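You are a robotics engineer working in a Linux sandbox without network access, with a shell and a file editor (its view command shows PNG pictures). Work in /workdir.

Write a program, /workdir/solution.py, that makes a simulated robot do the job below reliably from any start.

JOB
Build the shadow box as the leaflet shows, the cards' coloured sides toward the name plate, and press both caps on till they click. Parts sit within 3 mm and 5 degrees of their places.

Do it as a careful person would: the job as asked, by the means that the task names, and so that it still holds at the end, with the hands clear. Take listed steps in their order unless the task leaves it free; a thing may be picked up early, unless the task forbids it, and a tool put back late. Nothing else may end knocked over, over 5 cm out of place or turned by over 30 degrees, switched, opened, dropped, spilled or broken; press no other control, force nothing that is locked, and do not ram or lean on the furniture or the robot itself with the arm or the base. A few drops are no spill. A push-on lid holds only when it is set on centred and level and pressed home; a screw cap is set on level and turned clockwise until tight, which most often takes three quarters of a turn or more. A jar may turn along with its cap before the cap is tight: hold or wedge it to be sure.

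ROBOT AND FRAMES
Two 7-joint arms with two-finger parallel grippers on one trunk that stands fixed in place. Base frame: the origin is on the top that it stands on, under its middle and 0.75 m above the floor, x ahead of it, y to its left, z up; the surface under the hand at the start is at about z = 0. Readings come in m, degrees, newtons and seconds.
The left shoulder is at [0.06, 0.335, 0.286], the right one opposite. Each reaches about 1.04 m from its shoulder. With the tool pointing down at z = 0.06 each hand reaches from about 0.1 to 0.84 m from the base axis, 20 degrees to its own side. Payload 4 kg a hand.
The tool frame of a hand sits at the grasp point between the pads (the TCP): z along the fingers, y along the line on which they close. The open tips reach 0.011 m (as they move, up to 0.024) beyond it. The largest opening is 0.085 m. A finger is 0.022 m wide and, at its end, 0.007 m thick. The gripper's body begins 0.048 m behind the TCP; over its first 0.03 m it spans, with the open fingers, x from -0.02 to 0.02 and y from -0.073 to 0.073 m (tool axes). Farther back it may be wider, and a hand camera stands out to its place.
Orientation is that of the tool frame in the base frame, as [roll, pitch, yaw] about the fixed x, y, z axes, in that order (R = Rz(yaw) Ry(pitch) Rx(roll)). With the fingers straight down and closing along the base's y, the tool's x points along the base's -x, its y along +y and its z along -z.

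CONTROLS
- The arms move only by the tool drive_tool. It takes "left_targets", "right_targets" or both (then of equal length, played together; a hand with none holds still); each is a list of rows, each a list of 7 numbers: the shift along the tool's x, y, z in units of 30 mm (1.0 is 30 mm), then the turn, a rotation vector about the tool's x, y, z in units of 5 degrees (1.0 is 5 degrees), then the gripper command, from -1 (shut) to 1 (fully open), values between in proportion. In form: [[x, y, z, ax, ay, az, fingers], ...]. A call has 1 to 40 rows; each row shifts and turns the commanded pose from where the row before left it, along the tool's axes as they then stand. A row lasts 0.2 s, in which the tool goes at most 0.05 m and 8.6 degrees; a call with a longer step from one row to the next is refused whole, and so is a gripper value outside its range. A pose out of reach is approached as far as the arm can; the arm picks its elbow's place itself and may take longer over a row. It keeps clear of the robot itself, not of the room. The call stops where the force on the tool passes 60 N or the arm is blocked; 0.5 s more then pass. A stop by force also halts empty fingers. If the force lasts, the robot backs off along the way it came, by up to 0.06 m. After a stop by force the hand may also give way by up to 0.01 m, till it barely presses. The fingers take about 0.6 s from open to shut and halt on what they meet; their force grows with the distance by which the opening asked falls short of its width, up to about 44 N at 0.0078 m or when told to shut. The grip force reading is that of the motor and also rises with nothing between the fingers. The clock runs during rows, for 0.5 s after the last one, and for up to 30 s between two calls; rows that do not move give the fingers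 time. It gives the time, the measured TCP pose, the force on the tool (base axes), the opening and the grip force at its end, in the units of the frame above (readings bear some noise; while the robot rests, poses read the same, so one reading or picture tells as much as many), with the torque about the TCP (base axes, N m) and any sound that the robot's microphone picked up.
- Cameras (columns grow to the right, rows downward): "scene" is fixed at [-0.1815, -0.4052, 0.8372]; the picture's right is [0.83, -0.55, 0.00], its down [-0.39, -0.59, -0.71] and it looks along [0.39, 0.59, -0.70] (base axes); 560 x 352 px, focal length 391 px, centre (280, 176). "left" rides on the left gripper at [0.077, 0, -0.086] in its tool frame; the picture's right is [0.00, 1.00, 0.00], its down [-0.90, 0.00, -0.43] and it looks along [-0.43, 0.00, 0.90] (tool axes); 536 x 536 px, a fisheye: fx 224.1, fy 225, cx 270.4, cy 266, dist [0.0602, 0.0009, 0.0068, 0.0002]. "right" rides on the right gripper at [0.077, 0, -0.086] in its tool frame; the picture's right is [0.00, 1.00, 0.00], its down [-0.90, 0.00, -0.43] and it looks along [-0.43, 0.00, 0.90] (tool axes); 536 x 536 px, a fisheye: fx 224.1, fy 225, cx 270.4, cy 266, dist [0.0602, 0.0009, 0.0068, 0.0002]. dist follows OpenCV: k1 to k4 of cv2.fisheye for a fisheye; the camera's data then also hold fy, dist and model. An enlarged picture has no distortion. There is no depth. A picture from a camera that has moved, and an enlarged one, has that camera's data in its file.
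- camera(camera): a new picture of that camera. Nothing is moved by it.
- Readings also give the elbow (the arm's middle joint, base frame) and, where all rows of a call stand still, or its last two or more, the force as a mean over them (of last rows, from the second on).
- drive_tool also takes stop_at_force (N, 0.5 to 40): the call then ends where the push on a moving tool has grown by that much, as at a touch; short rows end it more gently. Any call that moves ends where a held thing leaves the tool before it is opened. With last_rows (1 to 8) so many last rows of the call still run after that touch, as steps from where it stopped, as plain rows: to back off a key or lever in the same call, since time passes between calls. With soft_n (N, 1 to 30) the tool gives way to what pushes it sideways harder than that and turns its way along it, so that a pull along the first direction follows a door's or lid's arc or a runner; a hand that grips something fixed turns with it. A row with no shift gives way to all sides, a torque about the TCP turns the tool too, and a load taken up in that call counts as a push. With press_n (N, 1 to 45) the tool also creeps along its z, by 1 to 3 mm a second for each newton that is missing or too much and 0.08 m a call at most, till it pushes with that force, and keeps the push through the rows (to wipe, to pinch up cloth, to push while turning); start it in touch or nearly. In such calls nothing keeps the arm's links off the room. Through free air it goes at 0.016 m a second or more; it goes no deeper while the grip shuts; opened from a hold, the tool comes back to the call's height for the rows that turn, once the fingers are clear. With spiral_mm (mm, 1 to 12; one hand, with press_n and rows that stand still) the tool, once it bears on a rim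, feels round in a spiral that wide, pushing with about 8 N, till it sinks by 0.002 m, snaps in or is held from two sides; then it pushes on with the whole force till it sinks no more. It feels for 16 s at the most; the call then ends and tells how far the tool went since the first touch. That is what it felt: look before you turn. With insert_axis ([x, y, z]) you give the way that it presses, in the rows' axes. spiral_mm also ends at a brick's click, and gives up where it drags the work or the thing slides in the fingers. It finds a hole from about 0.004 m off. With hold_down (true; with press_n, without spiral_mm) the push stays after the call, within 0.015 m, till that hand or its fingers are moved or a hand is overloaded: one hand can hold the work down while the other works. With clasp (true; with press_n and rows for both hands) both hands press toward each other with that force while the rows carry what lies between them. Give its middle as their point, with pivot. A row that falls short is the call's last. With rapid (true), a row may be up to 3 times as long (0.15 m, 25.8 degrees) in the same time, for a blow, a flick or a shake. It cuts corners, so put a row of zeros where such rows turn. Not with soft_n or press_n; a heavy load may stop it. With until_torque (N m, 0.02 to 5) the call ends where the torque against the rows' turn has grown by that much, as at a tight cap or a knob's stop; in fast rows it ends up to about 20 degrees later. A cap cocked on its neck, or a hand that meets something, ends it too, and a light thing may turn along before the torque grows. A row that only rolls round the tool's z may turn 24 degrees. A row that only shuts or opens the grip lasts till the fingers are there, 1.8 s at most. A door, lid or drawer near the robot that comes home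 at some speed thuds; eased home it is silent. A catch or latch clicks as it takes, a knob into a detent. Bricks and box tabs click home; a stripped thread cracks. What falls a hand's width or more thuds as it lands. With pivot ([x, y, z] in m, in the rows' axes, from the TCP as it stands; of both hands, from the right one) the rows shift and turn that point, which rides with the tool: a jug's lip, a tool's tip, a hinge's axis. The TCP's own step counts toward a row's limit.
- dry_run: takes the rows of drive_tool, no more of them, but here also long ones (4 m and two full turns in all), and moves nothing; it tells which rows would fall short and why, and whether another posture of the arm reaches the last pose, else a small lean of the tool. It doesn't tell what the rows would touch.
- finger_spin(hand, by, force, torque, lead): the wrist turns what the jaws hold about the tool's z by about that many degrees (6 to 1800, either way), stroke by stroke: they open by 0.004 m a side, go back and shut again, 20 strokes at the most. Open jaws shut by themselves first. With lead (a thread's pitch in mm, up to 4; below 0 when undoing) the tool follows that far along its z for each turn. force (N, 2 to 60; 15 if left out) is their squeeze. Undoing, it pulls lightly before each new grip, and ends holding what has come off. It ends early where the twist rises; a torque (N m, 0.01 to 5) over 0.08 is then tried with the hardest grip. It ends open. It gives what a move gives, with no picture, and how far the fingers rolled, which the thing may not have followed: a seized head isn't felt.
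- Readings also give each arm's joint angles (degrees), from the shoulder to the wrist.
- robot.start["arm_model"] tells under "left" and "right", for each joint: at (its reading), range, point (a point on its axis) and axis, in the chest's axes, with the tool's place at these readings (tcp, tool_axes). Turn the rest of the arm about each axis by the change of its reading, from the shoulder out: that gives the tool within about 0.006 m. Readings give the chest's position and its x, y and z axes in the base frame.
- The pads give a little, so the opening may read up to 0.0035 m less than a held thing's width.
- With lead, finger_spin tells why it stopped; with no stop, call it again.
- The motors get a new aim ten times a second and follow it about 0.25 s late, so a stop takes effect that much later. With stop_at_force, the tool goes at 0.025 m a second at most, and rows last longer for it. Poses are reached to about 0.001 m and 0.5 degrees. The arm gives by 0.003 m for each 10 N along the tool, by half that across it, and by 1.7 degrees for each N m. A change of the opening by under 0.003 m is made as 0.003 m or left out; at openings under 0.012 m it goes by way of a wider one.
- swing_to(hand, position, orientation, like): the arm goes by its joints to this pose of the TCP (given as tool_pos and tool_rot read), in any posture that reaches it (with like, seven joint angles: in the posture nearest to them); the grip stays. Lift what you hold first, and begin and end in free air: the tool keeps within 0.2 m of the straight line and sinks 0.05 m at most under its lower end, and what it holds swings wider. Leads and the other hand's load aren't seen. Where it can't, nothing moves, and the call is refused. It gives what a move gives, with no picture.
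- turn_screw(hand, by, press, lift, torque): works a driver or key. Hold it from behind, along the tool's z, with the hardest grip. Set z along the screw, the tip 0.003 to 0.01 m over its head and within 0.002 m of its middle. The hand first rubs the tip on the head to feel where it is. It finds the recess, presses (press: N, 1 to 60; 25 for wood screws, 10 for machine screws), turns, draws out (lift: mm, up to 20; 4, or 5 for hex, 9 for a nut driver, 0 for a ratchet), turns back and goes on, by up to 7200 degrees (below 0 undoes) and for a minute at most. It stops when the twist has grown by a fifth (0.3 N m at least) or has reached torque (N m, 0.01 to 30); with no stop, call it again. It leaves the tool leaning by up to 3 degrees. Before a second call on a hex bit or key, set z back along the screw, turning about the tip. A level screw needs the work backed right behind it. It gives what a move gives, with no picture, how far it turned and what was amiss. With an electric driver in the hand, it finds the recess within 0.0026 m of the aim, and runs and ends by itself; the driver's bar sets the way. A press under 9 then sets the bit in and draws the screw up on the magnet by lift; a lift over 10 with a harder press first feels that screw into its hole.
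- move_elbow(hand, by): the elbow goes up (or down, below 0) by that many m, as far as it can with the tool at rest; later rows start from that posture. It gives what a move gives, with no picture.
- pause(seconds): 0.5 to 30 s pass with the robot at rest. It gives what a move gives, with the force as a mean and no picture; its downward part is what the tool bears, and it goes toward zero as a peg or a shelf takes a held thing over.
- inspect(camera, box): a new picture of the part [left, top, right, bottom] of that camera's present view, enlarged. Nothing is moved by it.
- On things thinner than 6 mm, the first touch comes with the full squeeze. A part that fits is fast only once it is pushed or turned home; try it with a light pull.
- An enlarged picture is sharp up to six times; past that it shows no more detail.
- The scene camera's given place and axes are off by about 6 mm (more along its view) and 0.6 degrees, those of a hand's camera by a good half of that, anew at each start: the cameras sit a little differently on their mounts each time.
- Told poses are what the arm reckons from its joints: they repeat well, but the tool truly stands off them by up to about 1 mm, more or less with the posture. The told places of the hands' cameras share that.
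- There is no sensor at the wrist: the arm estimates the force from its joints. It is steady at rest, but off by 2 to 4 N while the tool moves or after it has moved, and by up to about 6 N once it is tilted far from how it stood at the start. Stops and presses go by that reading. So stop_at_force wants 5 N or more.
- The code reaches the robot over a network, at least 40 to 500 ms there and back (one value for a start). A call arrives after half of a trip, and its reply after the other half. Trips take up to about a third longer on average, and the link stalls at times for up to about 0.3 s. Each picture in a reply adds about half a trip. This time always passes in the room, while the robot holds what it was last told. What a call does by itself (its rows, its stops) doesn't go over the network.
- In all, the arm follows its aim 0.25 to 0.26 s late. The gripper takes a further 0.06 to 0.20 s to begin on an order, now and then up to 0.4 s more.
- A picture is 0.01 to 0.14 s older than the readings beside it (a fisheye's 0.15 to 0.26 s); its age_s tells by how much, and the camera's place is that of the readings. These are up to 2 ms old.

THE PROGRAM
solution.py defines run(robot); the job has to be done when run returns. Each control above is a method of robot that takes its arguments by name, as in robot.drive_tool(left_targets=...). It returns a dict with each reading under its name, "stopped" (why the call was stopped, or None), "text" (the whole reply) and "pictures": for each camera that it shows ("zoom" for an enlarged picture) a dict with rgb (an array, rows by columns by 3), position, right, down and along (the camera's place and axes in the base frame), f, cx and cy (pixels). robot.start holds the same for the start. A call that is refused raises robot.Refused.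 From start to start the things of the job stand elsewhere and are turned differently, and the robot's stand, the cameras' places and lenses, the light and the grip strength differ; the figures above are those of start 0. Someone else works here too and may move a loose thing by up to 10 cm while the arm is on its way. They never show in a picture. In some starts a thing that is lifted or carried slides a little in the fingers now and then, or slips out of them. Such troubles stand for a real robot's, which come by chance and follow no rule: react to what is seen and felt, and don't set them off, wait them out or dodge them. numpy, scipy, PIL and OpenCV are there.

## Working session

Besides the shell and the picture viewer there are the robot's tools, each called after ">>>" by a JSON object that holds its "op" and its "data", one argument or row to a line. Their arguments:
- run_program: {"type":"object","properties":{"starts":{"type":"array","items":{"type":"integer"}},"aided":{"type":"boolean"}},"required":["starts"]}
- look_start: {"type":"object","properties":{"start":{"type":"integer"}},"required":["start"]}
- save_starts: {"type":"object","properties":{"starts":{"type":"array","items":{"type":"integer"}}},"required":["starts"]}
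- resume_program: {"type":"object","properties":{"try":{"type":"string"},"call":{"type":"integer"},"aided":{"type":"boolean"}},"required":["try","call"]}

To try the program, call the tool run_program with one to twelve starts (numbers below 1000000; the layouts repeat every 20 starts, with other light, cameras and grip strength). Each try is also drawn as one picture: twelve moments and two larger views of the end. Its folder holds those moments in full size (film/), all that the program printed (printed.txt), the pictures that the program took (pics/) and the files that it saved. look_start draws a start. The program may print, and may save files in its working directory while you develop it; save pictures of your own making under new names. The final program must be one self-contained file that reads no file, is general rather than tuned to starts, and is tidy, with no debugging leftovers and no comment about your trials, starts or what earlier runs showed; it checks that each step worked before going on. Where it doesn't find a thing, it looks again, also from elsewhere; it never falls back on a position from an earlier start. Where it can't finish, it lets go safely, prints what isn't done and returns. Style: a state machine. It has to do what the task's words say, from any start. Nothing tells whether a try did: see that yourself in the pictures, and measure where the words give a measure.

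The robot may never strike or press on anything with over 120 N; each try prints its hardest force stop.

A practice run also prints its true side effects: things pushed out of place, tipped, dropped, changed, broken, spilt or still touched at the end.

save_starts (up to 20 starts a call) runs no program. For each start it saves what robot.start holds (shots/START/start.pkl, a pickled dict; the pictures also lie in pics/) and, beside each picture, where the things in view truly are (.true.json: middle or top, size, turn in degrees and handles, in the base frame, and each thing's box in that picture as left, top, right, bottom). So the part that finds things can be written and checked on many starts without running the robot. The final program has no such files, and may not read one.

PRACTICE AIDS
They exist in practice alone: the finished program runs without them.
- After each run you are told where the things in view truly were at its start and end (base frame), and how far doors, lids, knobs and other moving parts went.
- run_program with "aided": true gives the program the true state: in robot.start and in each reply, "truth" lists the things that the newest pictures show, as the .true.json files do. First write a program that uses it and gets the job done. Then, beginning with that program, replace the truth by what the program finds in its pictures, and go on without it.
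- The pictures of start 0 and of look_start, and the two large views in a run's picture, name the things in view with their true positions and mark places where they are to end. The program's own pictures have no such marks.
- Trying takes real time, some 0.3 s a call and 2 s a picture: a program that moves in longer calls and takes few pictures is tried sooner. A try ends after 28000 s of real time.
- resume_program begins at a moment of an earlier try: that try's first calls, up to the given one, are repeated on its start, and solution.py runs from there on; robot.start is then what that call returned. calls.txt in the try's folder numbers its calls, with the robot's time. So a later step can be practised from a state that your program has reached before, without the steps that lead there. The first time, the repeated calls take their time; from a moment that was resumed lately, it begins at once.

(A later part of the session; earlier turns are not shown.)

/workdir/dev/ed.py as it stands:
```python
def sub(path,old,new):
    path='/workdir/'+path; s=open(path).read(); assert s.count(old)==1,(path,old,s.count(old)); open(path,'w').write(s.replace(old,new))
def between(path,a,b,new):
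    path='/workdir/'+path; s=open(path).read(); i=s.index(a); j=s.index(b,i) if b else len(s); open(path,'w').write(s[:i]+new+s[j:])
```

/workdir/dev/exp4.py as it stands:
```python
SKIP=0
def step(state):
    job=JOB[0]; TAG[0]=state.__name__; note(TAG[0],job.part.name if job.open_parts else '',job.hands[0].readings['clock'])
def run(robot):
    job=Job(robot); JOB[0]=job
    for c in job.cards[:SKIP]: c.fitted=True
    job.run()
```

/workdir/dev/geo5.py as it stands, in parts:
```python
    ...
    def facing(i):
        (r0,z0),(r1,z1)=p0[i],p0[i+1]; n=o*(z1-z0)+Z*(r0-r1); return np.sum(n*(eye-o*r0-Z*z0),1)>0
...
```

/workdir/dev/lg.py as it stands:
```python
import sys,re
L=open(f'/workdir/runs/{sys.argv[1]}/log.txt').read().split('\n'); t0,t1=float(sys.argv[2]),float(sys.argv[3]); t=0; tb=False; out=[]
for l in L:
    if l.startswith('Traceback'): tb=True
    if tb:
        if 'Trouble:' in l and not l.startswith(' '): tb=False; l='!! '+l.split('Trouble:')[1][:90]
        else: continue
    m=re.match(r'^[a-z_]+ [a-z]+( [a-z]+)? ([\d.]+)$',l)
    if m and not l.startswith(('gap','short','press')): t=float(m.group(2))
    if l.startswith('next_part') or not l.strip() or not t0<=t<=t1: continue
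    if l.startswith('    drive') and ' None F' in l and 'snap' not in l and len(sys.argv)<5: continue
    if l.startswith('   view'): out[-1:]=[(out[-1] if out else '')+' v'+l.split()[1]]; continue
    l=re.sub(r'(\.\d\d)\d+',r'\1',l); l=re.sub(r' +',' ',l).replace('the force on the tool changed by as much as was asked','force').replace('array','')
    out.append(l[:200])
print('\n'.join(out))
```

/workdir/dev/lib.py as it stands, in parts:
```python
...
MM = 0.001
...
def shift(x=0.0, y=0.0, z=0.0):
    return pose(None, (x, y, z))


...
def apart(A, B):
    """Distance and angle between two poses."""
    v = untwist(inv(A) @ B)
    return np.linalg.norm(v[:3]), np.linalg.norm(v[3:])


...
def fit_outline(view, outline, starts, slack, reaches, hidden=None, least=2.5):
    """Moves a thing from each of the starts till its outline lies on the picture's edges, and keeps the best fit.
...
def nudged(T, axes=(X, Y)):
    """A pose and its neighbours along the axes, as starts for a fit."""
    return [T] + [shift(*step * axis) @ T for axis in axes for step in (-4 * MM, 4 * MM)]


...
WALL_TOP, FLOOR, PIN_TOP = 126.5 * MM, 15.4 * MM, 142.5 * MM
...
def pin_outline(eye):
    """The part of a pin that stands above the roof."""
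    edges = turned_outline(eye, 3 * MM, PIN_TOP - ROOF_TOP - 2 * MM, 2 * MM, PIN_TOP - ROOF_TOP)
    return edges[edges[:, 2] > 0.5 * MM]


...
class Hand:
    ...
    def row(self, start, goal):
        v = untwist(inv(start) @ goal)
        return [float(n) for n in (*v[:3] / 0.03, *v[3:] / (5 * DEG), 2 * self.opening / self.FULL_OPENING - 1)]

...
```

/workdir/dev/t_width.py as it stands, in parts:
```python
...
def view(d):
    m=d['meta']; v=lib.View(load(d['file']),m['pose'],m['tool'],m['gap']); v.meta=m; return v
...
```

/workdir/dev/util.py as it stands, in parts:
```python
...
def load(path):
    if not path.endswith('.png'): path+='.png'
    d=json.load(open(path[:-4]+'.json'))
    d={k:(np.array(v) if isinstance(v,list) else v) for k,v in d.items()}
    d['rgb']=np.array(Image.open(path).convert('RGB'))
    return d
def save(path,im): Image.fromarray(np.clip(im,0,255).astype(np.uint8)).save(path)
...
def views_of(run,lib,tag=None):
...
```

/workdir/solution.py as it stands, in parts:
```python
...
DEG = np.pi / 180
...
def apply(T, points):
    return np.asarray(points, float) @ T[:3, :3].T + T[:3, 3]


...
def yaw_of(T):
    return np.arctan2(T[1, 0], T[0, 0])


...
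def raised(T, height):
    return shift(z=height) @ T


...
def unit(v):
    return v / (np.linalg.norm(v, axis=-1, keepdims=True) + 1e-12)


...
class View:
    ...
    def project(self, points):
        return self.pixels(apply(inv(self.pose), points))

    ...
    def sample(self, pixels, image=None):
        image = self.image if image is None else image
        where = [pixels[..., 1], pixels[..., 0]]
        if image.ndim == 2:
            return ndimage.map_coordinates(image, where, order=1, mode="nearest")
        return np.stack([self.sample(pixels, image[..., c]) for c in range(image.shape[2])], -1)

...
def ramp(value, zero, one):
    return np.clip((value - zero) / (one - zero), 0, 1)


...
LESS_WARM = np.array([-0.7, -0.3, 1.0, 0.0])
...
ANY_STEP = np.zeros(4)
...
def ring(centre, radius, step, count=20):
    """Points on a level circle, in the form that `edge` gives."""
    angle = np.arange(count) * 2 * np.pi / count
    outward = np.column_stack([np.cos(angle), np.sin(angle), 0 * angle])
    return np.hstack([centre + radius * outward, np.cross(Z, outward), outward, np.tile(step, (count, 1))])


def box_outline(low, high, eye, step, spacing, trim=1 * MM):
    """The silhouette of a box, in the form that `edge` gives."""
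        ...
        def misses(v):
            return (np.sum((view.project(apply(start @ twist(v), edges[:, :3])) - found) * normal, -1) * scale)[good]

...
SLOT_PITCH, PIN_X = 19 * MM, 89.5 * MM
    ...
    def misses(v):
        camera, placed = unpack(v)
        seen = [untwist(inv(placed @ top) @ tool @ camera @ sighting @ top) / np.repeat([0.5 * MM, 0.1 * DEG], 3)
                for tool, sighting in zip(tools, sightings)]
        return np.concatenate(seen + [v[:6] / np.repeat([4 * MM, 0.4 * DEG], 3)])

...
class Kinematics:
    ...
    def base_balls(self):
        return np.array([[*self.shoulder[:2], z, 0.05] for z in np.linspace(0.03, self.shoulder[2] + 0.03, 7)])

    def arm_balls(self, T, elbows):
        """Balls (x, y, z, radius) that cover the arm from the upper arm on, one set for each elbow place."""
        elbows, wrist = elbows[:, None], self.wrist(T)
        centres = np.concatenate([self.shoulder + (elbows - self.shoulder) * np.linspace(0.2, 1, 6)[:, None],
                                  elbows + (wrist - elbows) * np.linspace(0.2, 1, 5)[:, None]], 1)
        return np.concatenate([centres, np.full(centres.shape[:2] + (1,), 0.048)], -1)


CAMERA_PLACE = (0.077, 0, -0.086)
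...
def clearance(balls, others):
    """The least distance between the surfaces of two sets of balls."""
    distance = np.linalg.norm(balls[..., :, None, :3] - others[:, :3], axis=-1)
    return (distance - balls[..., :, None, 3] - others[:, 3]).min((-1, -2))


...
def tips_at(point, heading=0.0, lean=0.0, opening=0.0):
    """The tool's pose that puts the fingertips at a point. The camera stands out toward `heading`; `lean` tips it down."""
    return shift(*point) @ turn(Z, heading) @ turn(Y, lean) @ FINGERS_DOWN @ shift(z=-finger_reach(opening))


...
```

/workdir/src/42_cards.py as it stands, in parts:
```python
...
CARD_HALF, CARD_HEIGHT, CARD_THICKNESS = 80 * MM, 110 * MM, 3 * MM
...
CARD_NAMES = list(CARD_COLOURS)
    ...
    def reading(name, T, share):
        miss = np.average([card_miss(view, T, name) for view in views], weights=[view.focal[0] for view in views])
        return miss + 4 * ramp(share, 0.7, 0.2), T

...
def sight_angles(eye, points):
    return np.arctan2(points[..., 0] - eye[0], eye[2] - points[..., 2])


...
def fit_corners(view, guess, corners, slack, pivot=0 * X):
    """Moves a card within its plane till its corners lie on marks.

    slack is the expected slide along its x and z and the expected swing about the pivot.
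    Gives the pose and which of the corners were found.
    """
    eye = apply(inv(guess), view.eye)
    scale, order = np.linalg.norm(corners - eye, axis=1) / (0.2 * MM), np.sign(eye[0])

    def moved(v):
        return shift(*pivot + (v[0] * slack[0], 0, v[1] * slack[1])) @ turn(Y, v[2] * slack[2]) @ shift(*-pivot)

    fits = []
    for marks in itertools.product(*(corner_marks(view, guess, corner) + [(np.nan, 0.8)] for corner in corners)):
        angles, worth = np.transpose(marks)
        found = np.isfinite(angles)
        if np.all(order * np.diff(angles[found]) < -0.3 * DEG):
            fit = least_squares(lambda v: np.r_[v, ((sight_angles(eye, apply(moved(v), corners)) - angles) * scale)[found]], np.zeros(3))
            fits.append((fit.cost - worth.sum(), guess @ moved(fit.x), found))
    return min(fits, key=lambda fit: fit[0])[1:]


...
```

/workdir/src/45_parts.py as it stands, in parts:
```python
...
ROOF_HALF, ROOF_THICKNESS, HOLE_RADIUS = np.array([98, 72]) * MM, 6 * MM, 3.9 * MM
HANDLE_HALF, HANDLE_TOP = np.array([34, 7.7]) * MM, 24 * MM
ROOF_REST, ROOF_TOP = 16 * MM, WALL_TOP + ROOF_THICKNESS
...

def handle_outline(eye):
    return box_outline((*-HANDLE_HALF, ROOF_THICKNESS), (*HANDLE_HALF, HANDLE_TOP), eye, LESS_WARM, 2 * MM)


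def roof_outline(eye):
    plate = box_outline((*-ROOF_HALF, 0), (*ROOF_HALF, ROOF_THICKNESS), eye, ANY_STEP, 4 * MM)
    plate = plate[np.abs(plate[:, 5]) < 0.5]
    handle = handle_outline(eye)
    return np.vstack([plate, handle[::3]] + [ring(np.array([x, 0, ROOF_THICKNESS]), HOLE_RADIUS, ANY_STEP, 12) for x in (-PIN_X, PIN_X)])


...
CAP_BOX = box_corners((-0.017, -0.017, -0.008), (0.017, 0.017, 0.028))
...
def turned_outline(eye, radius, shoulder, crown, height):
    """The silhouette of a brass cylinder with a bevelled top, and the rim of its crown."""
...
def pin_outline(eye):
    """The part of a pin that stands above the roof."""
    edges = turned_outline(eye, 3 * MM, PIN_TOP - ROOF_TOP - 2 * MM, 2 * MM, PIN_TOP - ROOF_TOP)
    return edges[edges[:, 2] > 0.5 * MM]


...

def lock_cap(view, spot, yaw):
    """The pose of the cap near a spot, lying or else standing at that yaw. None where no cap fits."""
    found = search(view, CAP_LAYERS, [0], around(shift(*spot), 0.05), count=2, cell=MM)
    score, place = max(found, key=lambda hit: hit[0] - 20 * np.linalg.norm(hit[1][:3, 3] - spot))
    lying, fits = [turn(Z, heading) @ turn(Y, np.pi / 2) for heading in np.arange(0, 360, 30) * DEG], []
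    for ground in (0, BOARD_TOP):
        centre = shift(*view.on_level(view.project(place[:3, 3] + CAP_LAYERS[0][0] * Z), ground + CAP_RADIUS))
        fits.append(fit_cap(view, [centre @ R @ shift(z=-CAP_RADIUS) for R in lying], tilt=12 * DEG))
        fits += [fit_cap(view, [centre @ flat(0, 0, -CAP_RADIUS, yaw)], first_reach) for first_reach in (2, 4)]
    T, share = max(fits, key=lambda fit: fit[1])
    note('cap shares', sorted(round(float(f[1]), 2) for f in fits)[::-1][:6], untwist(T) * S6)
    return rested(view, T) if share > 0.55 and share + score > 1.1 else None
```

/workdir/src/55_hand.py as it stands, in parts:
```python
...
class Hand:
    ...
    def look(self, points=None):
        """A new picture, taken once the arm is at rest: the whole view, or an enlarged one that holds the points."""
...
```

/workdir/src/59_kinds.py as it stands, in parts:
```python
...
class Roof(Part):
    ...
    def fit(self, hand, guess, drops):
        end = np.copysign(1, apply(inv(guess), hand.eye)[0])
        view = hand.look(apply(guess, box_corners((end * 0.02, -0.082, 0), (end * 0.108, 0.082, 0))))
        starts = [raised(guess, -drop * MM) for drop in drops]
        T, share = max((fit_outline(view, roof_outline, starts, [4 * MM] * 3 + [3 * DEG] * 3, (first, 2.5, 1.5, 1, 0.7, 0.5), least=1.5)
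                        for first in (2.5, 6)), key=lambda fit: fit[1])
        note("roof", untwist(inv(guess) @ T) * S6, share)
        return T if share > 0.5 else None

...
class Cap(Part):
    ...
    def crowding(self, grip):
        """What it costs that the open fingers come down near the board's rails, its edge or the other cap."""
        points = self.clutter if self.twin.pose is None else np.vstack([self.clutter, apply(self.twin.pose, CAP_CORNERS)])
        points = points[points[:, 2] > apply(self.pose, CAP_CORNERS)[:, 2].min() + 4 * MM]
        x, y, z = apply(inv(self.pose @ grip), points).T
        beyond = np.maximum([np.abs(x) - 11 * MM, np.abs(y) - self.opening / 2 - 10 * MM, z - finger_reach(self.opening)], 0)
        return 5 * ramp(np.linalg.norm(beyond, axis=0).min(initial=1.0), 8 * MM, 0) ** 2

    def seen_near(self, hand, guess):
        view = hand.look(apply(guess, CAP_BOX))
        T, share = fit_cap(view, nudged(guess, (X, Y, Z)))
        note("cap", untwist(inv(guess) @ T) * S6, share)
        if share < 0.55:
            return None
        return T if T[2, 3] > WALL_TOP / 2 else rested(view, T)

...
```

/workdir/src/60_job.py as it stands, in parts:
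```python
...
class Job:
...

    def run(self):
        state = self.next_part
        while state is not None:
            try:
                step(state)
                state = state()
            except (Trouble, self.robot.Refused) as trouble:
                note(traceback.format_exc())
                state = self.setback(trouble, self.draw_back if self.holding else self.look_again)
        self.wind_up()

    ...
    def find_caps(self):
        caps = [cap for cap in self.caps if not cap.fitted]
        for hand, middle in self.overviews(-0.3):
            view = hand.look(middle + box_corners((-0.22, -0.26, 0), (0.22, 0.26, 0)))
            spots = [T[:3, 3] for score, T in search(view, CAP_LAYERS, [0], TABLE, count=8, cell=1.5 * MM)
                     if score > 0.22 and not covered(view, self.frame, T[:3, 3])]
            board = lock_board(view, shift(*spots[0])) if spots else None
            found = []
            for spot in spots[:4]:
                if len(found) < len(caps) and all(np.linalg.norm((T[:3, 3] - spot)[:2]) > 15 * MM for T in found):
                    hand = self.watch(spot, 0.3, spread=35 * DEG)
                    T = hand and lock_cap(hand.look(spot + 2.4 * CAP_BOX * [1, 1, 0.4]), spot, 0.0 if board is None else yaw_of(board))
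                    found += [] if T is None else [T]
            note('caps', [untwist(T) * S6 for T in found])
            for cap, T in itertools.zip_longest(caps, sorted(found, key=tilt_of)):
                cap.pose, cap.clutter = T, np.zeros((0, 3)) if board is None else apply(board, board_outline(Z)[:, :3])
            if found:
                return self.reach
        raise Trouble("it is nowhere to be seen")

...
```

View /tmp/m.png

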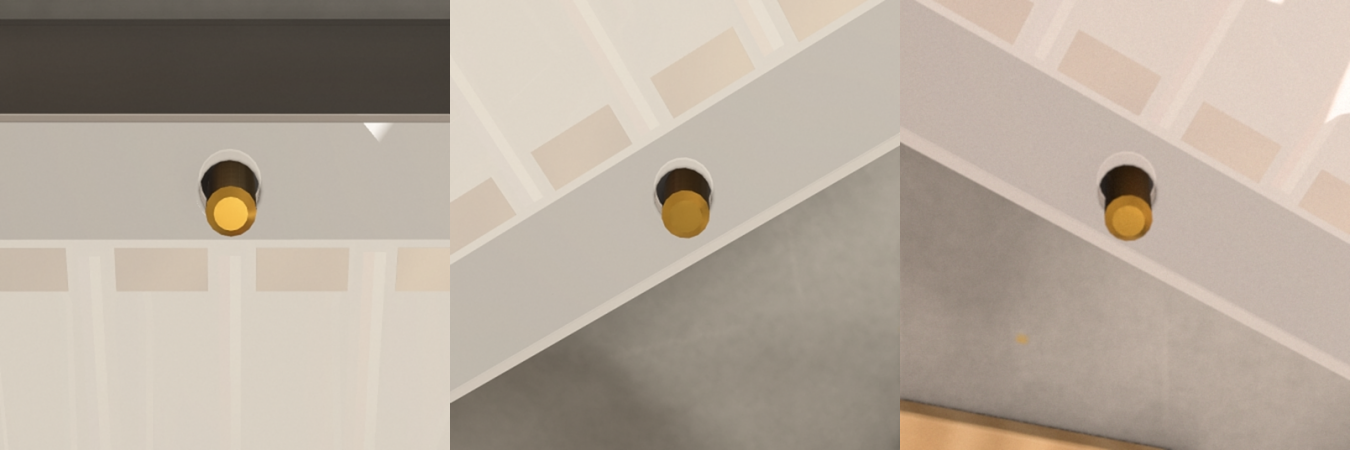

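```bash
cd /workdir; cat > dev/t_pin.py <<'E'
import sys,pickle,glob; sys.path.insert(0,'dev')
from util import *; import lib; from lib import *
def mk(n):
    def o(eye):
        e=pin_outline(eye); rim=(np.abs(e[:,9:]).sum(1)==0)
        return e[~rim|(np.arange(len(e))%n==0)]
    return o
R=[]
for run in sorted(glob.glob('runs/02[135]_*')):
    try: V=views_of(run,lib)
    except Exception: continue
    for i,v in enumerate(V):
        m=v.meta
        if m['by'][0]=='frame_seen' and 'cap' in m['job']['part']['name']:
            guess=m['job']['frame']@m['job']['seat']; row=[]
            for n in (1,2,3):
                def fit(g):
                    starts=[s for b in nudged(g,[X]) for s in nudged(b,[Y])]
                    return fit_outline(v,mk(n),starts,[3*MM,3*MM,0,0,0,0],(3,2,1.2,.8,.5))
                T,s=fit(guess); Tf,sf=fit(shift(0.009,0.007)@guess)
                row.append((T,s,sf if apart(Tf,T)[0]>MM else 0))
            R.append([r[1] for r in row]+[r[2] for r in row]+[apart(row[0][0],r[0])[0]*1e3 for r in row[1:]])
R=np.array(R); np.set_printoptions(precision=2,suppress=True); print(len(R)); print(np.sort(R,0)[:4]); print(np.sort(R,0)[-4:])
E
python dev/t_pin.py; python dev/lg.py 025_start109 0 2000 | grep -A32 "^pick roof" | head -50
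```

```text
69
[[0.64 0.75 0.72 0.13 0.1  0.1  0.   0.01]
 [0.66 0.75 0.77 0.13 0.12 0.1  0.01 0.01]
 [0.74 0.79 0.79 0.14 0.13 0.11 0.01 0.01]
 [0.77 0.81 0.8  0.14 0.13 0.11 0.01 0.02]]
[[0.99 1.   0.98 0.47 0.52 0.59 0.1  0.15]
 [1.   1.   0.98 0.49 0.56 0.61 0.11 0.16]
 [1.   1.   1.   0.49 0.56 0.61 0.12 0.16]
 [1.   1.   1.   0.62 0.59 0.62 0.14 0.22]]
pick roof 536.5 v58
roof [-0.99 1.09 2.24 -0.36 -0.07 -0. ] 1.0
gap 0.01
carry roof 549.4
line_up roof 556.0 v59
frame [0.3 1.1 0. 0. 0. 0.01] 0.99 v60
roof [-0.25 -0.29 0.21 -0.04 0.06 0.1 ] 0.96
lay_roof roof 561.5
 drive right {'stop_at_force': 7} stopped in row 5 (right hand): force; the F [-1.6 -0.3 -2.6] gap 0.01 err [ -0.13 -0.57 -13.48 0.05 -0.11 0.16] 
short 13.73
!! it catches on a pin
draw_back roof 568.3
carry roof 569.8
line_up roof 571.5 v61
frame [-0.03 -0.29 0. 0. 0. -0.04] 0.99 v62
roof [0.01 0.02 0.01 0.02 0.05 0.06] 0.95
lay_roof roof 577.0
short -0.05 v63
roof [ 0.01 -0.09 0.22 0.04 -0. 0.01] 0.97
let_go roof 583.5
check_seat roof 589.3 v64
roof [-0.63 0.07 -1.13 0.09 0.22 0.25] 0.97
find_caps first cap 590.6 v65
 search (0.76, ([ 269., -204.]), 0) (0.74, ([ 279.5, -153. ]), 0) (0.57, ([260. , -19.5]), 0) (0.47, ([150.5, 1.5]), 0) (0.43, ([240.5, -21. ]), 0) (0.41, ([225.5, -22.5]), 0) (0.4, ([186.5, -27. ]), 
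 search (0.99, ([ 257., -255.]), 6)
board 0.95 [ 255.54 -252.94 -1.26 0. 0. -83.68] v66
 search (0.62, ([ 268., -205.]), 0) (0.35, ([ 278., -162.]), 0)
cap shares [0.84, 0.84, 0.82, 0.82, 0.5, 0.5] [ 267.62 -205.19 7.89 0.06 -0.8 -83.68]
 lock_cap [ 267.52 -205.11 8. 0. 0. -83.69] v67
 search (0.6, ([ 277.5, -154. ]), 0) (0.36, ([ 267.5, -196. ]), 0)
cap shares [0.91, 0.91, 0.89, 0.89, 0.57, 0.43] [ 278. -153.71 8.23 0.21 -0.67 -83.68]
 lock_cap [ 277.9 -153.67 8. 0. 0. -83.69]
caps [([ 267.52, -205.11, 8. , 0. , 0. , -83.69]), ([ 277.9 , -153.67, 8. , 0. , 0. , -83.69])]
```

```bash
cd /workdir; python - <<'E'
import sys; sys.path.insert(0,'dev')
from ed import *
sub('src/45_parts.py','''    """The part of a pin that stands above the roof."""
    edges = turned_outline(eye, 3 * MM, PIN_TOP - ROOF_TOP - 2 * MM, 2 * MM, PIN_TOP - ROOF_TOP)
    return edges[edges[:, 2] > 0.5 * MM]
''','''    """The part of a pin that stands above the roof. The rim of its crown may be faint, so it counts by half."""
    edges = turned_outline(eye, 3 * MM, PIN_TOP - ROOF_TOP - 2 * MM, 2 * MM, PIN_TOP - ROOF_TOP)
    counts = edges[:, 9:].any(1) | (np.arange(len(edges)) % 2 == 0)
    return edges[counts & (edges[:, 2] > 0.5 * MM)]
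''')
E
ls shots | head -30; ls shots/0 shots/0/pics; cat shots/0/pics/*scene*.true.json | head -c 3000; cat dev/smoke.py
```

```text
0
1
10
11
12
13
14
15
16
17
18
19
2
3
4
5
6
7
8
9
shots/0:
pics
start.pkl

shots/0/pics:
000_left.json
000_left.png
000_left.true.json
000_right.json
000_right.png
000_right.true.json
000_scene.json
000_scene.png
000_scene.true.json
{"time_s": 0.0, "things": [{"name": "shadow box frame", "centre": [0.217, 0.128, 0.071], "size": [0.196, 0.166, 0.142], "yaw": 79.0, "tilt": 0, "foot_top_z": [0.0, 0.143], "box": [253, 165, 342, 267]}, {"name": "blue sky card", "centre": [0.383, 0.44, 0.063], "size": [0.16, 0.003, 0.11], "yaw": -84.0, "tilt": 0, "foot_top_z": [0.008, 0.118], "box": [268, 104, 301, 155]}, {"name": "pink ridge card", "centre": [0.239, 0.424, 0.063], "size": [0.16, 0.003, 0.11], "yaw": -84.0, "tilt": 0, "foot_top_z": [0.008, 0.118], "box": [231, 120, 264, 174]}, {"name": "orange ridge card", "centre": [0.311, 0.432, 0.063], "size": [0.16, 0.003, 0.11], "yaw": -84.0, "tilt": 0, "foot_top_z": [0.008, 0.118], "box": [250, 112, 283, 164]}, {"name": "red ridge card", "centre": [0.168, 0.416, 0.063], "size": [0.16, 0.003, 0.11], "yaw": -84.0, "tilt": 0, "foot_top_z": [0.008, 0.118], "box": [220, 138, 245, 185]}, {"name": "purple ridge card", "centre": [0.347, 0.436, 0.063], "size": [0.16, 0.003, 0.11], "yaw": -84.0, "tilt": 0, "foot_top_z": [0.008, 0.118], "box": [259, 108, 292, 159]}, {"name": "teal ridge card", "centre": [0.204, 0.42, 0.063], "size": [0.16, 0.003, 0.11], "yaw": -84.0, "tilt": 0, "foot_top_z": [0.008, 0.118], "box": [221, 125, 255, 179]}, {"name": "gold window card", "centre": [0.275, 0.428, 0.063], "size": [0.16, 0.003, 0.11], "yaw": -84.0, "tilt": 0, "foot_top_z": [0.008, 0.118], "box": [240, 116, 274, 169]}, {"name":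 "frosted roof", "centre": [0.329, -0.141, 0.028], "size": [0.196, 0.144, 0.024], "yaw": -85.0, "tilt": 0, "foot_top_z": [0.016, 0.04], "box": [350, 237, 428, 330]}, {"name": "gold pin cap", "centre": [0.235, -0.22, 0.018], "size": [0.018, 0.018, 0.02], "yaw": -64.0, "tilt": 0, "foot_top_z": [0.008, 0.028], "box": [391, 323, 401, 334]}, {"name": "gold pin cap", "centre": [0.22, -0.181, 0.018], "size": [0.018, 0.018, 0.02], "yaw": -85.0, "tilt": 0, "foot_top_z": [0.008, 0.028], "box": [374, 312, 383, 323]}, {"name": "shadow box leaflet", "centre": [0.542, 0.144, 0.133], "size": [0.42, 0.193, 0.265], "yaw": -89.0, "tilt": 0, "foot_top_z": [0.0, 0.265], "box": [314, 65, 468, 229]}, {"name": "roof board", "centre": [0.304, -0.144, 0.008], "size": [0.21, 0.22, 0.016], "yaw": -85.0, "tilt": 0, "foot_top_z": [0.0, 0.016], "box": [328, 236, 429, 340]}, {"name": "teal t-shirt", "centre": [0.275, 0.681, 0.032], "corners": [[0.176, 0.725, 0.002], [0.345, 0.581, 0.004], [0.376, 0.63, 0.004], [0.227, 0.799, 0.008]], "top_z": 0.111, "own_corners": [[0.354, 0.685, 0.001], [0.282, 0.677, 0.001], [0.225, 0.779, 0.001], [0.329, 0.604, 0.001]], "lies_open": 0.2, "neck": [0.191, 0.704, 0.005], "box": [207, 92, 250, 133]}, {"name": "card stand", "centre": [0.275, 0.428, 0.015], "size": [0.18, 0.25, 0.03], "yaw": -84.0, "tilt": 0, "foot_top_z": [0.0, 0.03], "box": [220, 130, 305, 191]}]}"""Runs solution.py's state machine on a fake robot; perception runs on junk pictures and its results are overridden."""
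import sys,pickle,os,random,time; sys.path.insert(0,'/workdir/dev'); sys.path.insert(0,'/workdir')
os.chdir('/workdir'); from util import truths
s=int(sys.argv[1]) if len(sys.argv)>1 else 8; P=float(sys.argv[2]) if len(sys.argv)>2 else 0
random.seed(int(sys.argv[3]) if len(sys.argv)>3 else 0)
start=pickle.load(open(f'shots/{s}/start.pkl','rb')); TR=truths(s); os.makedirs('/tmp/smoke',exist_ok=True); os.chdir('/tmp/smoke')
import solution as L; from solution import *
g=lambda n:[t for t in TR if n in t['name']]
f=g('frame')[0]; FRAME=flat(*f['centre'][:2],0,f['yaw']*DEG)@shift(y=0.011)
CARDS={n:flat(*g(n+' ')[0]['centre'][:2],STAND_TOP,g(n+' ')[0]['yaw']*DEG) for n in CARD_NAMES if n not in('gold','teal')}
for n,k in(('gold','gold window'),('teal','teal ridge')): CARDS[n]=flat(*g(k)[0]['centre'][:2],STAND_TOP,g(k)[0]['yaw']*DEG)
ROOF=flat(*g('frosted')[0]['centre'][:2],ROOF_REST,g('frosted')[0]['yaw']*DEG)
CAPS=[shift(*t['centre'])@(turn(Z,0.05)@turn(X,np.pi/2) if t['centre'][2]<0.0095 else np.eye(4))@shift(z=-0.01) for t in g('pin cap')]
JOBS=[]; init=Job.__init__
def ini(self,r): init(self,r); JOBS.append(self)
Job.__init__=ini
bad=lambda:random.random()<P
class R:
    class Refused(Exception): pass
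    def __init__(self):
        self.start=start; self.T={h:pose(Rotation.from_euler('xyz',start[h+'_tool_rot'],degrees=True).as_matrix(),start[h+'_tool_pos']) for h in('left','right')}; self.gap={'left':.085,'right':.085}
    def reply(self,**k):
        r=dict(stopped=None,text='',clock=0,pictures={}); r.update(k)
        for h,T in self.T.items(): r.update({h+'_tool_pos':T[:3,3].tolist(),h+'_tool_rot':Rotation.from_matrix(T[:3,:3]).as_euler('xyz',degrees=True).tolist(),h+'_finger_gap':self.gap[h]})
        for h in JOBS[0].hands:
            e=h.kinematics.postures(self.T[h.side])[1]
            if len(e): r[h.side+'_elbow']=e[len(e)//2].tolist()
        return r
    def drive_tool(self,left_targets=None,right_targets=None,**o):
        h='left' if left_targets else 'right'; rows=left_targets or right_targets; assert 1<=len(rows)<=40
        stop='stopped by force' if 'stop_at_force' in o and bad() else None
        for r in rows[:1] if stop else rows:
            r=np.array(r); assert np.linalg.norm(r[:3])*.03<=.05 and np.linalg.norm(r[3:6])*5<=8.6 and abs(r[6])<=1,r
            self.T[h]=self.T[h]@twist(np.r_[r[:3]*.03,r[3:6]*5*DEG]); j=JOBS[0]
            self.gap[h]=max((r[6]+1)/2*.085,j.part.width if j.open_parts and (j.part.held is not None or TAG[0]=='pick') and not (r[6]==-1 and self.gap[h]==0) else 0)
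        if rows[-1][6]==-1 and random.random()<P/6: self.gap[h]=0; stop='the held thing left'
        return self.reply(stopped=stop,**({'heard':'snap'} if 'press_n' in o and not bad() else {}))
    def dry_run(self,**k): return dict(text='fine')
    def pause(self,**k): return self.reply()
    def swing_to(self,hand,position,orientation,like): self.T[hand]=pose(Rotation.from_euler('xyz',orientation,degrees=True).as_matrix(),position); return self.reply()
    def camera(self,camera): return self.reply(pictures={camera:start['pictures'][camera]})
    def inspect(self,camera,box):
        assert box[2]>box[0] and box[3]>box[1],box; return self.reply(pictures={'zoom':start['pictures'][camera]})
seen=set()
def over(name,fn):
    orig=getattr(L,name)
    def w(*a,**k):
        key=(name,sys._getframe(1).f_code.co_name)
        if key not in seen: seen.add(key); orig(*a,**k)
        return fn(*a,**k)
    setattr(L,name,w)
def srch(view,layers,yaws,area,count=1,cell=0):
    if layers is L.FRAME_LAYERS: return [(1,FRAME)]
    if layers is L.CAP_LAYERS: return [(1,levelled(c,0)) for c in CAPS]
    if layers[0][1]=='line': return [(1,levelled(CARDS['gold'],0))]
    return [(1,levelled(ROOF,0))]
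def rc(views,guess,sideways):
    n=min(CARDS,key=lambda n:apart(CARDS[n],guess)[0]); b=bad()
    if sideways>0.005: return {m:(5. if b else 0,guess) for m in CARD_NAMES}
    return {m:(0 if m==n and apart(CARDS[n],guess)[1]<1 else 5.,guess) for m in CARD_NAMES}
over('search',srch); over('read_card',rc); over('standing_cards',lambda v,st:[T for n,T in CARDS.items() if not bad()])
over('fit_outline',lambda v,o,st,*a,**k:(st[0],0.0 if bad() else 1.0))
over('fit_corners',lambda v,gs,c,*a:(gs@turn(Y,0.1) if bad() else gs,np.ones(len(c),bool)))
over('lock_frame',lambda *a,**k:None if bad() else FRAME); over('lock_roof',lambda v,g:None if bad() else ROOF if g[2,3]<0.1 else raised(FRAME,WALL_TOP))
over('lock_board',lambda *a:None if bad() else flat(*g('roof board')[0]['centre'][:2],0,g('roof board')[0]['yaw']*DEG)); over('rested',lambda v,T:T)
over('lock_cap',lambda v,sp,*a,**k:None if bad() else min(CAPS,key=lambda c:np.linalg.norm(c[:2,3]-sp[:2])))
t=time.time(); L.run(R()); print('smoke ok',round(time.time()-t))
```

```bash
cd /workdir; python - <<'E'
import sys,json,pickle; sys.path.insert(0,'dev')
from util import *
ims=[]
for s in range(20):
    st=pickle.load(open(f'shots/{s}/start.pkl','rb')); im=np.asarray(st['pictures']['scene']['rgb'])
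    t=[t for t in json.load(open(f'shots/{s}/pics/000_scene.true.json'))['things'] if 'leaflet' in t['name']][0]
    l,tp,r,b=t['box']; ims.append(cv2.resize(im[max(tp,0):b,max(l,0):r],(320,300),interpolation=cv2.INTER_CUBIC))
save('/tmp/m.png',np.vstack([np.hstack(ims[i:i+5]) for i in range(0,20,5)]))
E
```

```text
(no output)
```

View /tmp/m.png

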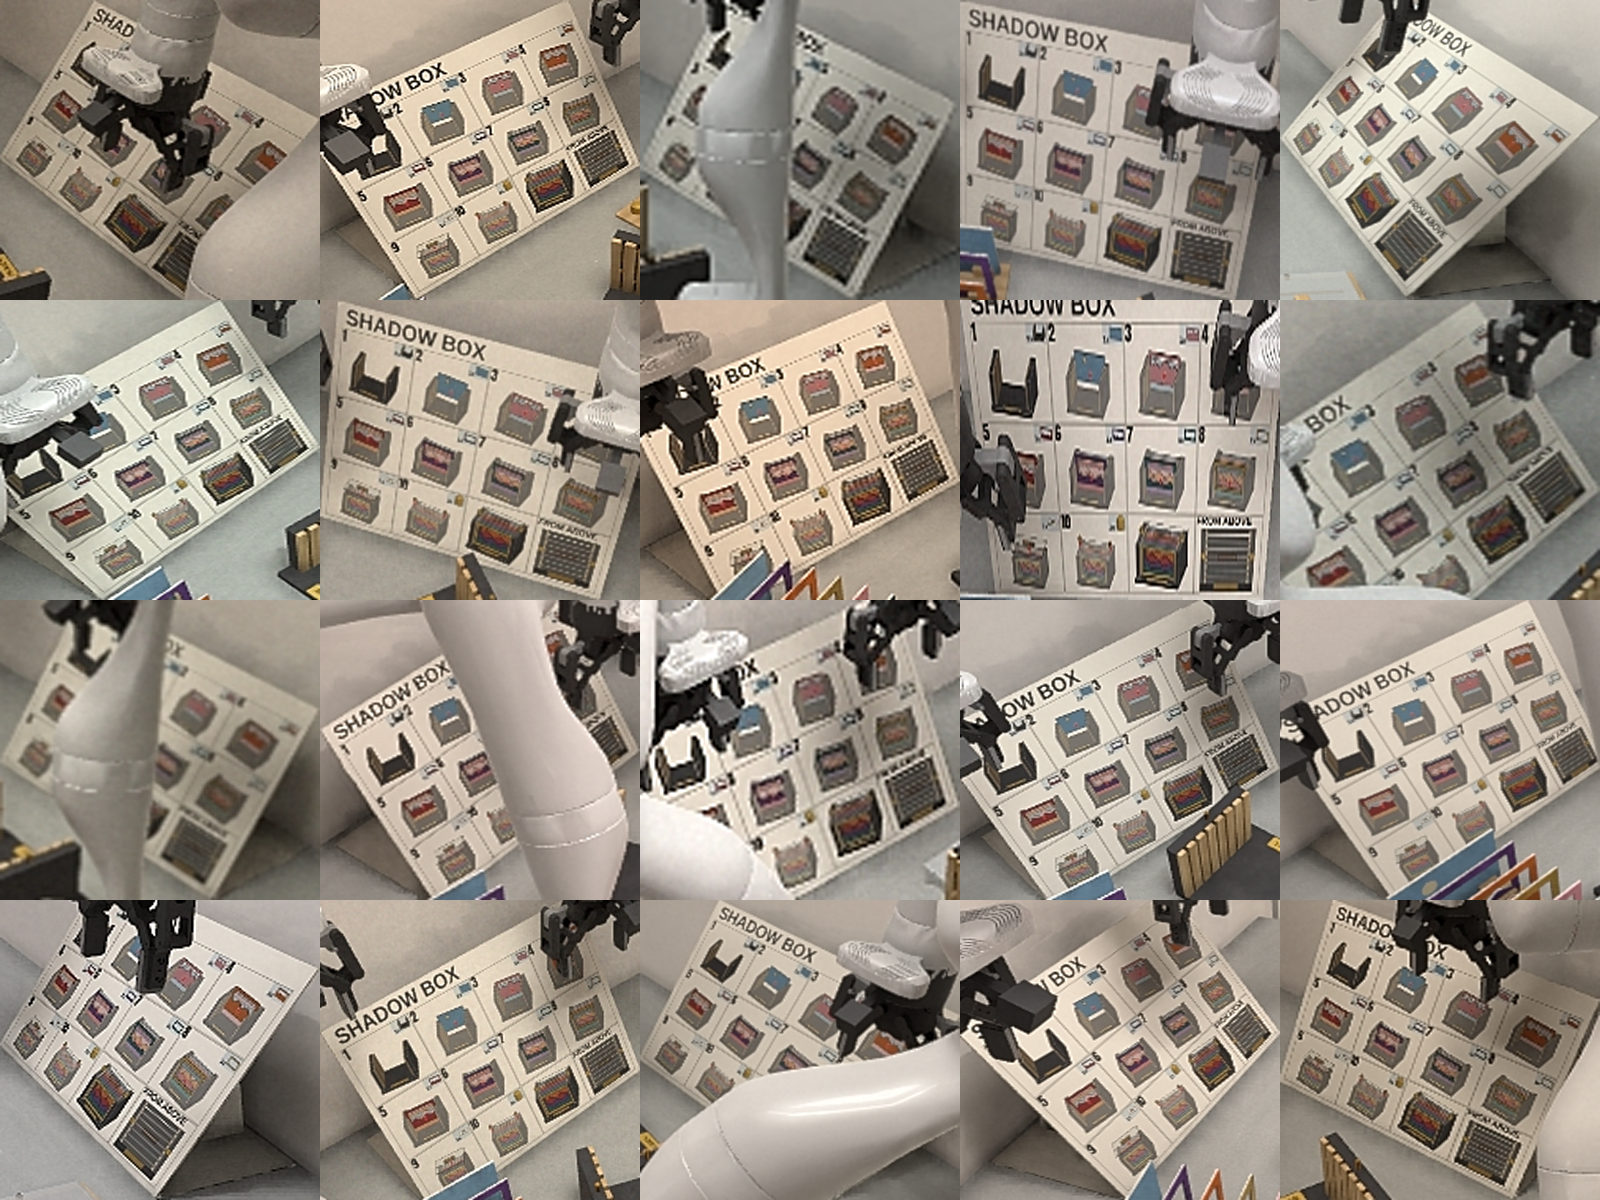

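```bash
cd /workdir; cat > src/00_head.py <<'E'
"""Builds the shadow box: seven cards into their slots, the roof over the pins, and a cap pressed onto each pin.

Everything is found in the pictures of the hands' cameras. A thing is first searched for by its colours, then measured by
fitting its outline to an enlarged picture. `Job` is the state machine; each part passes through

    find -> reach -> pick -> carry -> line_up -> insert, lay or set -> let_go -> check_seat (-> press_cap)

and a step that fails leads to a state that mends it. Poses are 4 x 4 matrices in the base frame, in metres and radians.
"""

E
cat > dev/final.py <<'E'
import glob,re,ast,sys
src=''.join(open(f).read() for f in sorted(glob.glob('/workdir/src/[0-9]*.py')))
src=''.join(l for l in src.splitlines(True) if not re.match(r'\s*(note\(|step\(state\))',l))
open('/workdir/solution.py','w').write(src)
tree=ast.parse(src)
loads={n.id for n in ast.walk(tree) if isinstance(n,ast.Name) and isinstance(n.ctx,ast.Load)}
attrs={n.attr for n in ast.walk(tree) if isinstance(n,ast.Attribute) and isinstance(n.ctx,ast.Load)}
import builtins
defined=set(dir(builtins))
for n in ast.walk(tree):
    if isinstance(n,(ast.FunctionDef,ast.ClassDef)):
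        defined.add(n.name)
        if n.name not in loads|attrs and not n.name.startswith('__'): print('unused def',n.name)
    if isinstance(n,ast.Name) and isinstance(n.ctx,ast.Store):
        defined.add(n.id)
        if n.id not in loads|attrs and n.id!='_': print('unused name',n.id,n.lineno)
    if isinstance(n,ast.arg): defined.add(n.arg)
    if isinstance(n,ast.alias):
        defined.add(n.asname or n.name)
        if (n.asname or n.name) not in loads: print('unused import',n.name)
    if isinstance(n,ast.ExceptHandler) and n.name: defined.add(n.name)
    if isinstance(n,ast.Attribute) and isinstance(n.ctx,ast.Store) and n.attr not in attrs: print('unused attr',n.attr,n.lineno)
    if isinstance(n,ast.FunctionDef):
        L={m.id for m in ast.walk(n) if isinstance(m,ast.Name) and isinstance(m.ctx,ast.Load)}
        for m in ast.walk(n):
            if isinstance(m,ast.Name) and isinstance(m.ctx,ast.Store) and m.id not in L and m.id!='_': print('unused local',n.name,m.id,m.lineno)
        for a in n.args.args:
            if a.arg not in L and a.arg not in('self','_'): print('unused arg',n.name,a.arg)
print('undefined',loads-defined)
for i,l in enumerate(src.splitlines(),1):
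    if len(l)>int(sys.argv[1]) if len(sys.argv)>1 else len(l)>130: print('long',i,len(l))
print(len(src.splitlines()),'lines')
E
python dev/final.py
```

```text
unused arg let_go_heights grip
unused arg hides view
unused arg frame_seen seat
undefined set()
long 476 131
long 566 131
long 661 137
long 734 137
long 982 133
long 1268 131
long 1381 132
long 1388 136
long 1426 138
long 1430 134
long 1461 138
long 1600 133
long 1649 135
1885 lines
```

```bash
cd /workdir; awk 'length>130{print NR": "$0}' solution.py
```

```text
476:     middle, left, right = (view.sample(view.project(points + side * MM * T[:3, 1]), view.image[..., 3]) for side in (0, -2.2, 2.2))
566:     middle = xs[ndimage.uniform_filter1d((white - 0.5).filled(0).sum(0), np.sum(np.abs(xs) < CARD_HALF), mode="constant").argmax()]
661:             fit = least_squares(lambda v: np.r_[v, ((sight_angles(eye, apply(moved(v), corners)) - angles) * scale)[found]], np.zeros(3))
734:     return np.vstack([plate, handle[::3]] + [ring(np.array([x, 0, ROOF_THICKNESS]), HOLE_RADIUS, ANY_STEP, 12) for x in (-PIN_X, PIN_X)])
982:         room = np.minimum(clearance(arm.arm_balls(T, elbows), obstacles), clearance(balls, np.vstack([obstacles, arm.base_balls()])))
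1268:     `pose` is where it lies (None till it is found). `grasped` is its pose in the tool's axes as it was taken, `held` as it is now.
1381:         return [(3 * abs(lean), tips_at((0, 0, ROOF_THICKNESS + 2.5 * MM + 11 * MM * np.sin(abs(lean))), heading, lean, self.width))
1388:         T, share = max((fit_outline(view, roof_outline, starts, [4 * MM] * 3 + [3 * DEG] * 3, (first, 2.5, 1.5, 1, 0.7, 0.5), least=1.5)
1426:             styles = [(0, 0), (0, 6 * MM), (0, -6 * MM)] + [(lean * DEG, -7 * MM * np.sign(lean)) for lean in (20, -20, 35, -35, 45, -45)]
1430:         return [(cost + self.crowding(grip) + 1.5 * ramp(unit(apply(grip, CAMERA_PLACE))[2], 0.8, 0.2), grip) for cost, grip in grips]
1461:         T, share = fit_outline(hand.look(apply(guess, CAP_BOX)), pin_outline, starts, [3 * MM, 3 * MM, 0, 0, 0, 0], (3, 2, 1.2, 0.8, 0.5))
1600:             readings.append({name: min((facing[name] for facing in facings), key=lambda reading: reading[0]) for name in CARD_NAMES})
1649:                     T = hand and lock_cap(hand.look(spot + 2.4 * CAP_BOX * [1, 1, 0.4]), spot, 0.0 if board is None else yaw_of(board))
```

```bash
cd /workdir; python - <<'E'
import sys; sys.path.insert(0,'dev')
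from ed import *
sub('src/42_cards.py','''    middle, left, right = (view.sample(view.project(points + side * MM * T[:3, 1]), view.image[..., 3]) for side in (0, -2.2, 2.2))
''','''    whiteness = view.image[..., 3]
    middle, left, right = (view.sample(view.project(points + side * MM * T[:3, 1]), whiteness) for side in (0, -2.2, 2.2))
''')
sub('src/42_cards.py','''    middle = xs[ndimage.uniform_filter1d((white - 0.5).filled(0).sum(0), np.sum(np.abs(xs) < CARD_HALF), mode="constant").argmax()]
''','''    votes = (white - 0.5).filled(0).sum(0)
    middle = xs[ndimage.uniform_filter1d(votes, np.sum(np.abs(xs) < CARD_HALF), mode="constant").argmax()]
''')
sub('src/42_cards.py','''    fits = []
    for marks in itertools.product(''','''    def misses(v, angles):
        return np.r_[v, ((sight_angles(eye, apply(moved(v), corners)) - angles) * scale)[np.isfinite(angles)]]

    fits = []
    for marks in itertools.product(''')
sub('src/42_cards.py','''least_squares(lambda v: np.r_[v, ((sight_angles(eye, apply(moved(v), corners)) - angles) * scale)[found]], np.zeros(3))''','''least_squares(misses, np.zeros(3), args=(angles,))''')
sub('src/45_parts.py','''    plate = plate[np.abs(plate[:, 5]) < 0.5]
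    handle = handle_outline(eye)
    return np.vstack([plate, handle[::3]] + [ring(np.array([x, 0, ROOF_THICKNESS]), HOLE_RADIUS, ANY_STEP, 12) for x in (-PIN_X, PIN_X)])
''','''    handle = box_outline((*-HANDLE_HALF, ROOF_THICKNESS), (*HANDLE_HALF, HANDLE_TOP), eye, LESS_WARM, 2 * MM)
    holes = [ring(np.array([x, 0, ROOF_THICKNESS]), HOLE_RADIUS, ANY_STEP, 12) for x in (-PIN_X, PIN_X)]
    return np.vstack([plate[np.abs(plate[:, 5]) < 0.5], handle[::3], *holes])
''')
sub('src/45_parts.py','''def handle_outline(eye):
    return box_outline((*-HANDLE_HALF, ROOF_THICKNESS), (*HANDLE_HALF, HANDLE_TOP), eye, LESS_WARM, 2 * MM)


''','')
sub('src/55_hand.py','''        room = np.minimum(clearance(arm.arm_balls(T, elbows), obstacles), clearance(balls, np.vstack([obstacles, arm.base_balls()])))
''','''        room = np.minimum(clearance(arm.arm_balls(T, elbows), obstacles),
                          clearance(balls, np.vstack([obstacles, arm.base_balls()])))
''')
sub('src/59_kinds.py','''    `pose` is where it lies (None till it is found). `grasped` is its pose in the tool's axes as it was taken, `held` as it is now.
''','''    `pose` is where it lies (None till it is found).
    `grasped` is its pose in the tool's axes as it was taken, `held` as it is now.
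''')
sub('src/59_kinds.py','''        return [(3 * abs(lean), tips_at((0, 0, ROOF_THICKNESS + 2.5 * MM + 11 * MM * np.sin(abs(lean))), heading, lean, self.width))
''','''        return [(3 * abs(lean), tips_at((ROOF_THICKNESS + (2.5 + 11 * np.sin(abs(lean))) * MM) * Z, heading, lean, self.width))
''')
sub('src/59_kinds.py','''        starts = [raised(guess, -drop * MM) for drop in drops]
        T, share = max((fit_outline(view, roof_outline, starts, [4 * MM] * 3 + [3 * DEG] * 3, (first, 2.5, 1.5, 1, 0.7, 0.5), least=1.5)
''','''        starts, slack = [raised(guess, -drop * MM) for drop in drops], [4 * MM] * 3 + [3 * DEG] * 3
        T, share = max((fit_outline(view, roof_outline, starts, slack, (first, 2.5, 1.5, 1, 0.7, 0.5), least=1.5)
''')
sub('src/59_kinds.py','''            styles = [(0, 0), (0, 6 * MM), (0, -6 * MM)] + [(lean * DEG, -7 * MM * np.sign(lean)) for lean in (20, -20, 35, -35, 45, -45)]
''','''            styles = [(0, aside * MM) for aside in (0, 6, -6)]
            styles += [(lean * DEG, -7 * MM * np.sign(lean)) for lean in (20, -20, 35, -35, 45, -45)]
''')
sub('src/59_kinds.py','''        return [(cost + self.crowding(grip) + 1.5 * ramp(unit(apply(grip, CAMERA_PLACE))[2], 0.8, 0.2), grip) for cost, grip in grips]
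''','''        return [(cost + self.crowding(grip) + 1.5 * ramp(unit(apply(grip, CAMERA_PLACE))[2], 0.8, 0.2), grip)
                for cost, grip in grips]
''')
sub('src/59_kinds.py','''        T, share = fit_outline(hand.look(apply(guess, CAP_BOX)), pin_outline, starts, [3 * MM, 3 * MM, 0, 0, 0, 0], (3, 2, 1.2, 0.8, 0.5))
''','''        view = hand.look(apply(guess, CAP_BOX))
        T, share = fit_outline(view, pin_outline, starts, [3 * MM, 3 * MM, 0, 0, 0, 0], (3, 2, 1.2, 0.8, 0.5))
''')
sub('src/60_job.py','''            readings.append({name: min((facing[name] for facing in facings), key=lambda reading: reading[0]) for name in CARD_NAMES})
''','''            readings.append({name: min((facing[name] for facing in facings), key=lambda pair: pair[0]) for name in CARD_NAMES})
''')
sub('src/60_job.py','''            found = []
            for spot in spots[:4]:''','''            found, yaw = [], 0.0 if board is None else yaw_of(board)
            for spot in spots[:4]:''')
sub('src/60_job.py','''spot, 0.0 if board is None else yaw_of(board))''','''spot, yaw)''')
E
python dev/final.py; grep -n "#" solution.py | grep -v "^[0-9]*:# ---" 
```

```text
unused arg let_go_heights grip
unused arg hides view
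unused arg frame_seen seat
undefined set()
1891 lines
256:# Colour steps across an edge, as weights on red, green, blue and the least of the three.
372:# Its axes: x across the walls, y from the name plate to the back, the origin on the table between the pins.
448:# A card's axes: x along its top edge, y toward its white back, the origin in the middle of the top edge.
456:# The leaflet's order, from the back slot to the name plate: each colour's hue and its least and greatest saturation.
529:        # A white back in the shade has nearly the hue of gold, but it is darker.
554:# Cards on the stand, seen from two sides
607:# A card seen edge-on from beyond one end, as the hand that takes it sees it
639:        # Where the card ends, a step that runs on to both sides belongs to what lies behind it.
714:# Its axes: x along the handle, the origin in the middle of the plate's underside.
749:# Its axes: y along its two rails, the origin on the table under its middle.
773:# A cap's axes: z from its open end to its crown, the origin in the middle of the open end.
946:    # Readings
964:    # Planning
1032:    # Moving
1140:    # Looking
1534:    # Finding things
1663:    # Bringing a part to the frame
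1726:    # Fitting it
1832:    # Recovering and ending
```

```bash
cd /workdir; python - <<'E'
import sys; sys.path.insert(0,'dev')
from ed import *
sub('src/60_job.py','''    def run(self):
        state = self.next_part
''','''    def run(self):
        """Passes from state to state. A refused call and a fit that breaks down count as failed steps, too."""
        state = self.next_part
''')
sub('src/60_job.py','except (Trouble, self.robot.Refused) as trouble:','except (Trouble, self.robot.Refused, ValueError) as trouble:')
E
dev/build.sh dev/debug.py dev/exp4.py; (python dev/smoke.py 8 > /tmp/s1.txt 2>&1 & python dev/smoke.py 12 0.1 3 > /tmp/s2.txt 2>&1; wait); tail -5 /tmp/s1.txt; cat /tmp/s2.txt | cut -c1-150 | tail -40; python dev/final.py; python -c "
import sys; sys.path.insert(0,'/workdir'); import solution; print(solution.run)"
```

```text
The shadow box is built, and both caps have clicked.
smoke ok 10
blue card: the right camera doesn't see the frame well
blue card: it catches on the mouth of its slot
blue card: it catches on the mouth of its slot
pink card: the right hand was stopped: the held thing left
red card: it catches on the mouth of its slot
red card: it catches on the mouth of its slot
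red card: it catches on the mouth of its slot
red card: it catches on the mouth of its slot
red card: it sits awry
purple card: it catches on the mouth of its slot
gold card: the frame isn't where it was
gold card: it sits awry
The shadow box is built, and both caps have clicked.
smoke ok 11
unused arg let_go_heights grip
unused arg hides view
unused arg frame_seen seat
undefined set()
1892 lines
<function run at 0x7f30d0862ac0>
```

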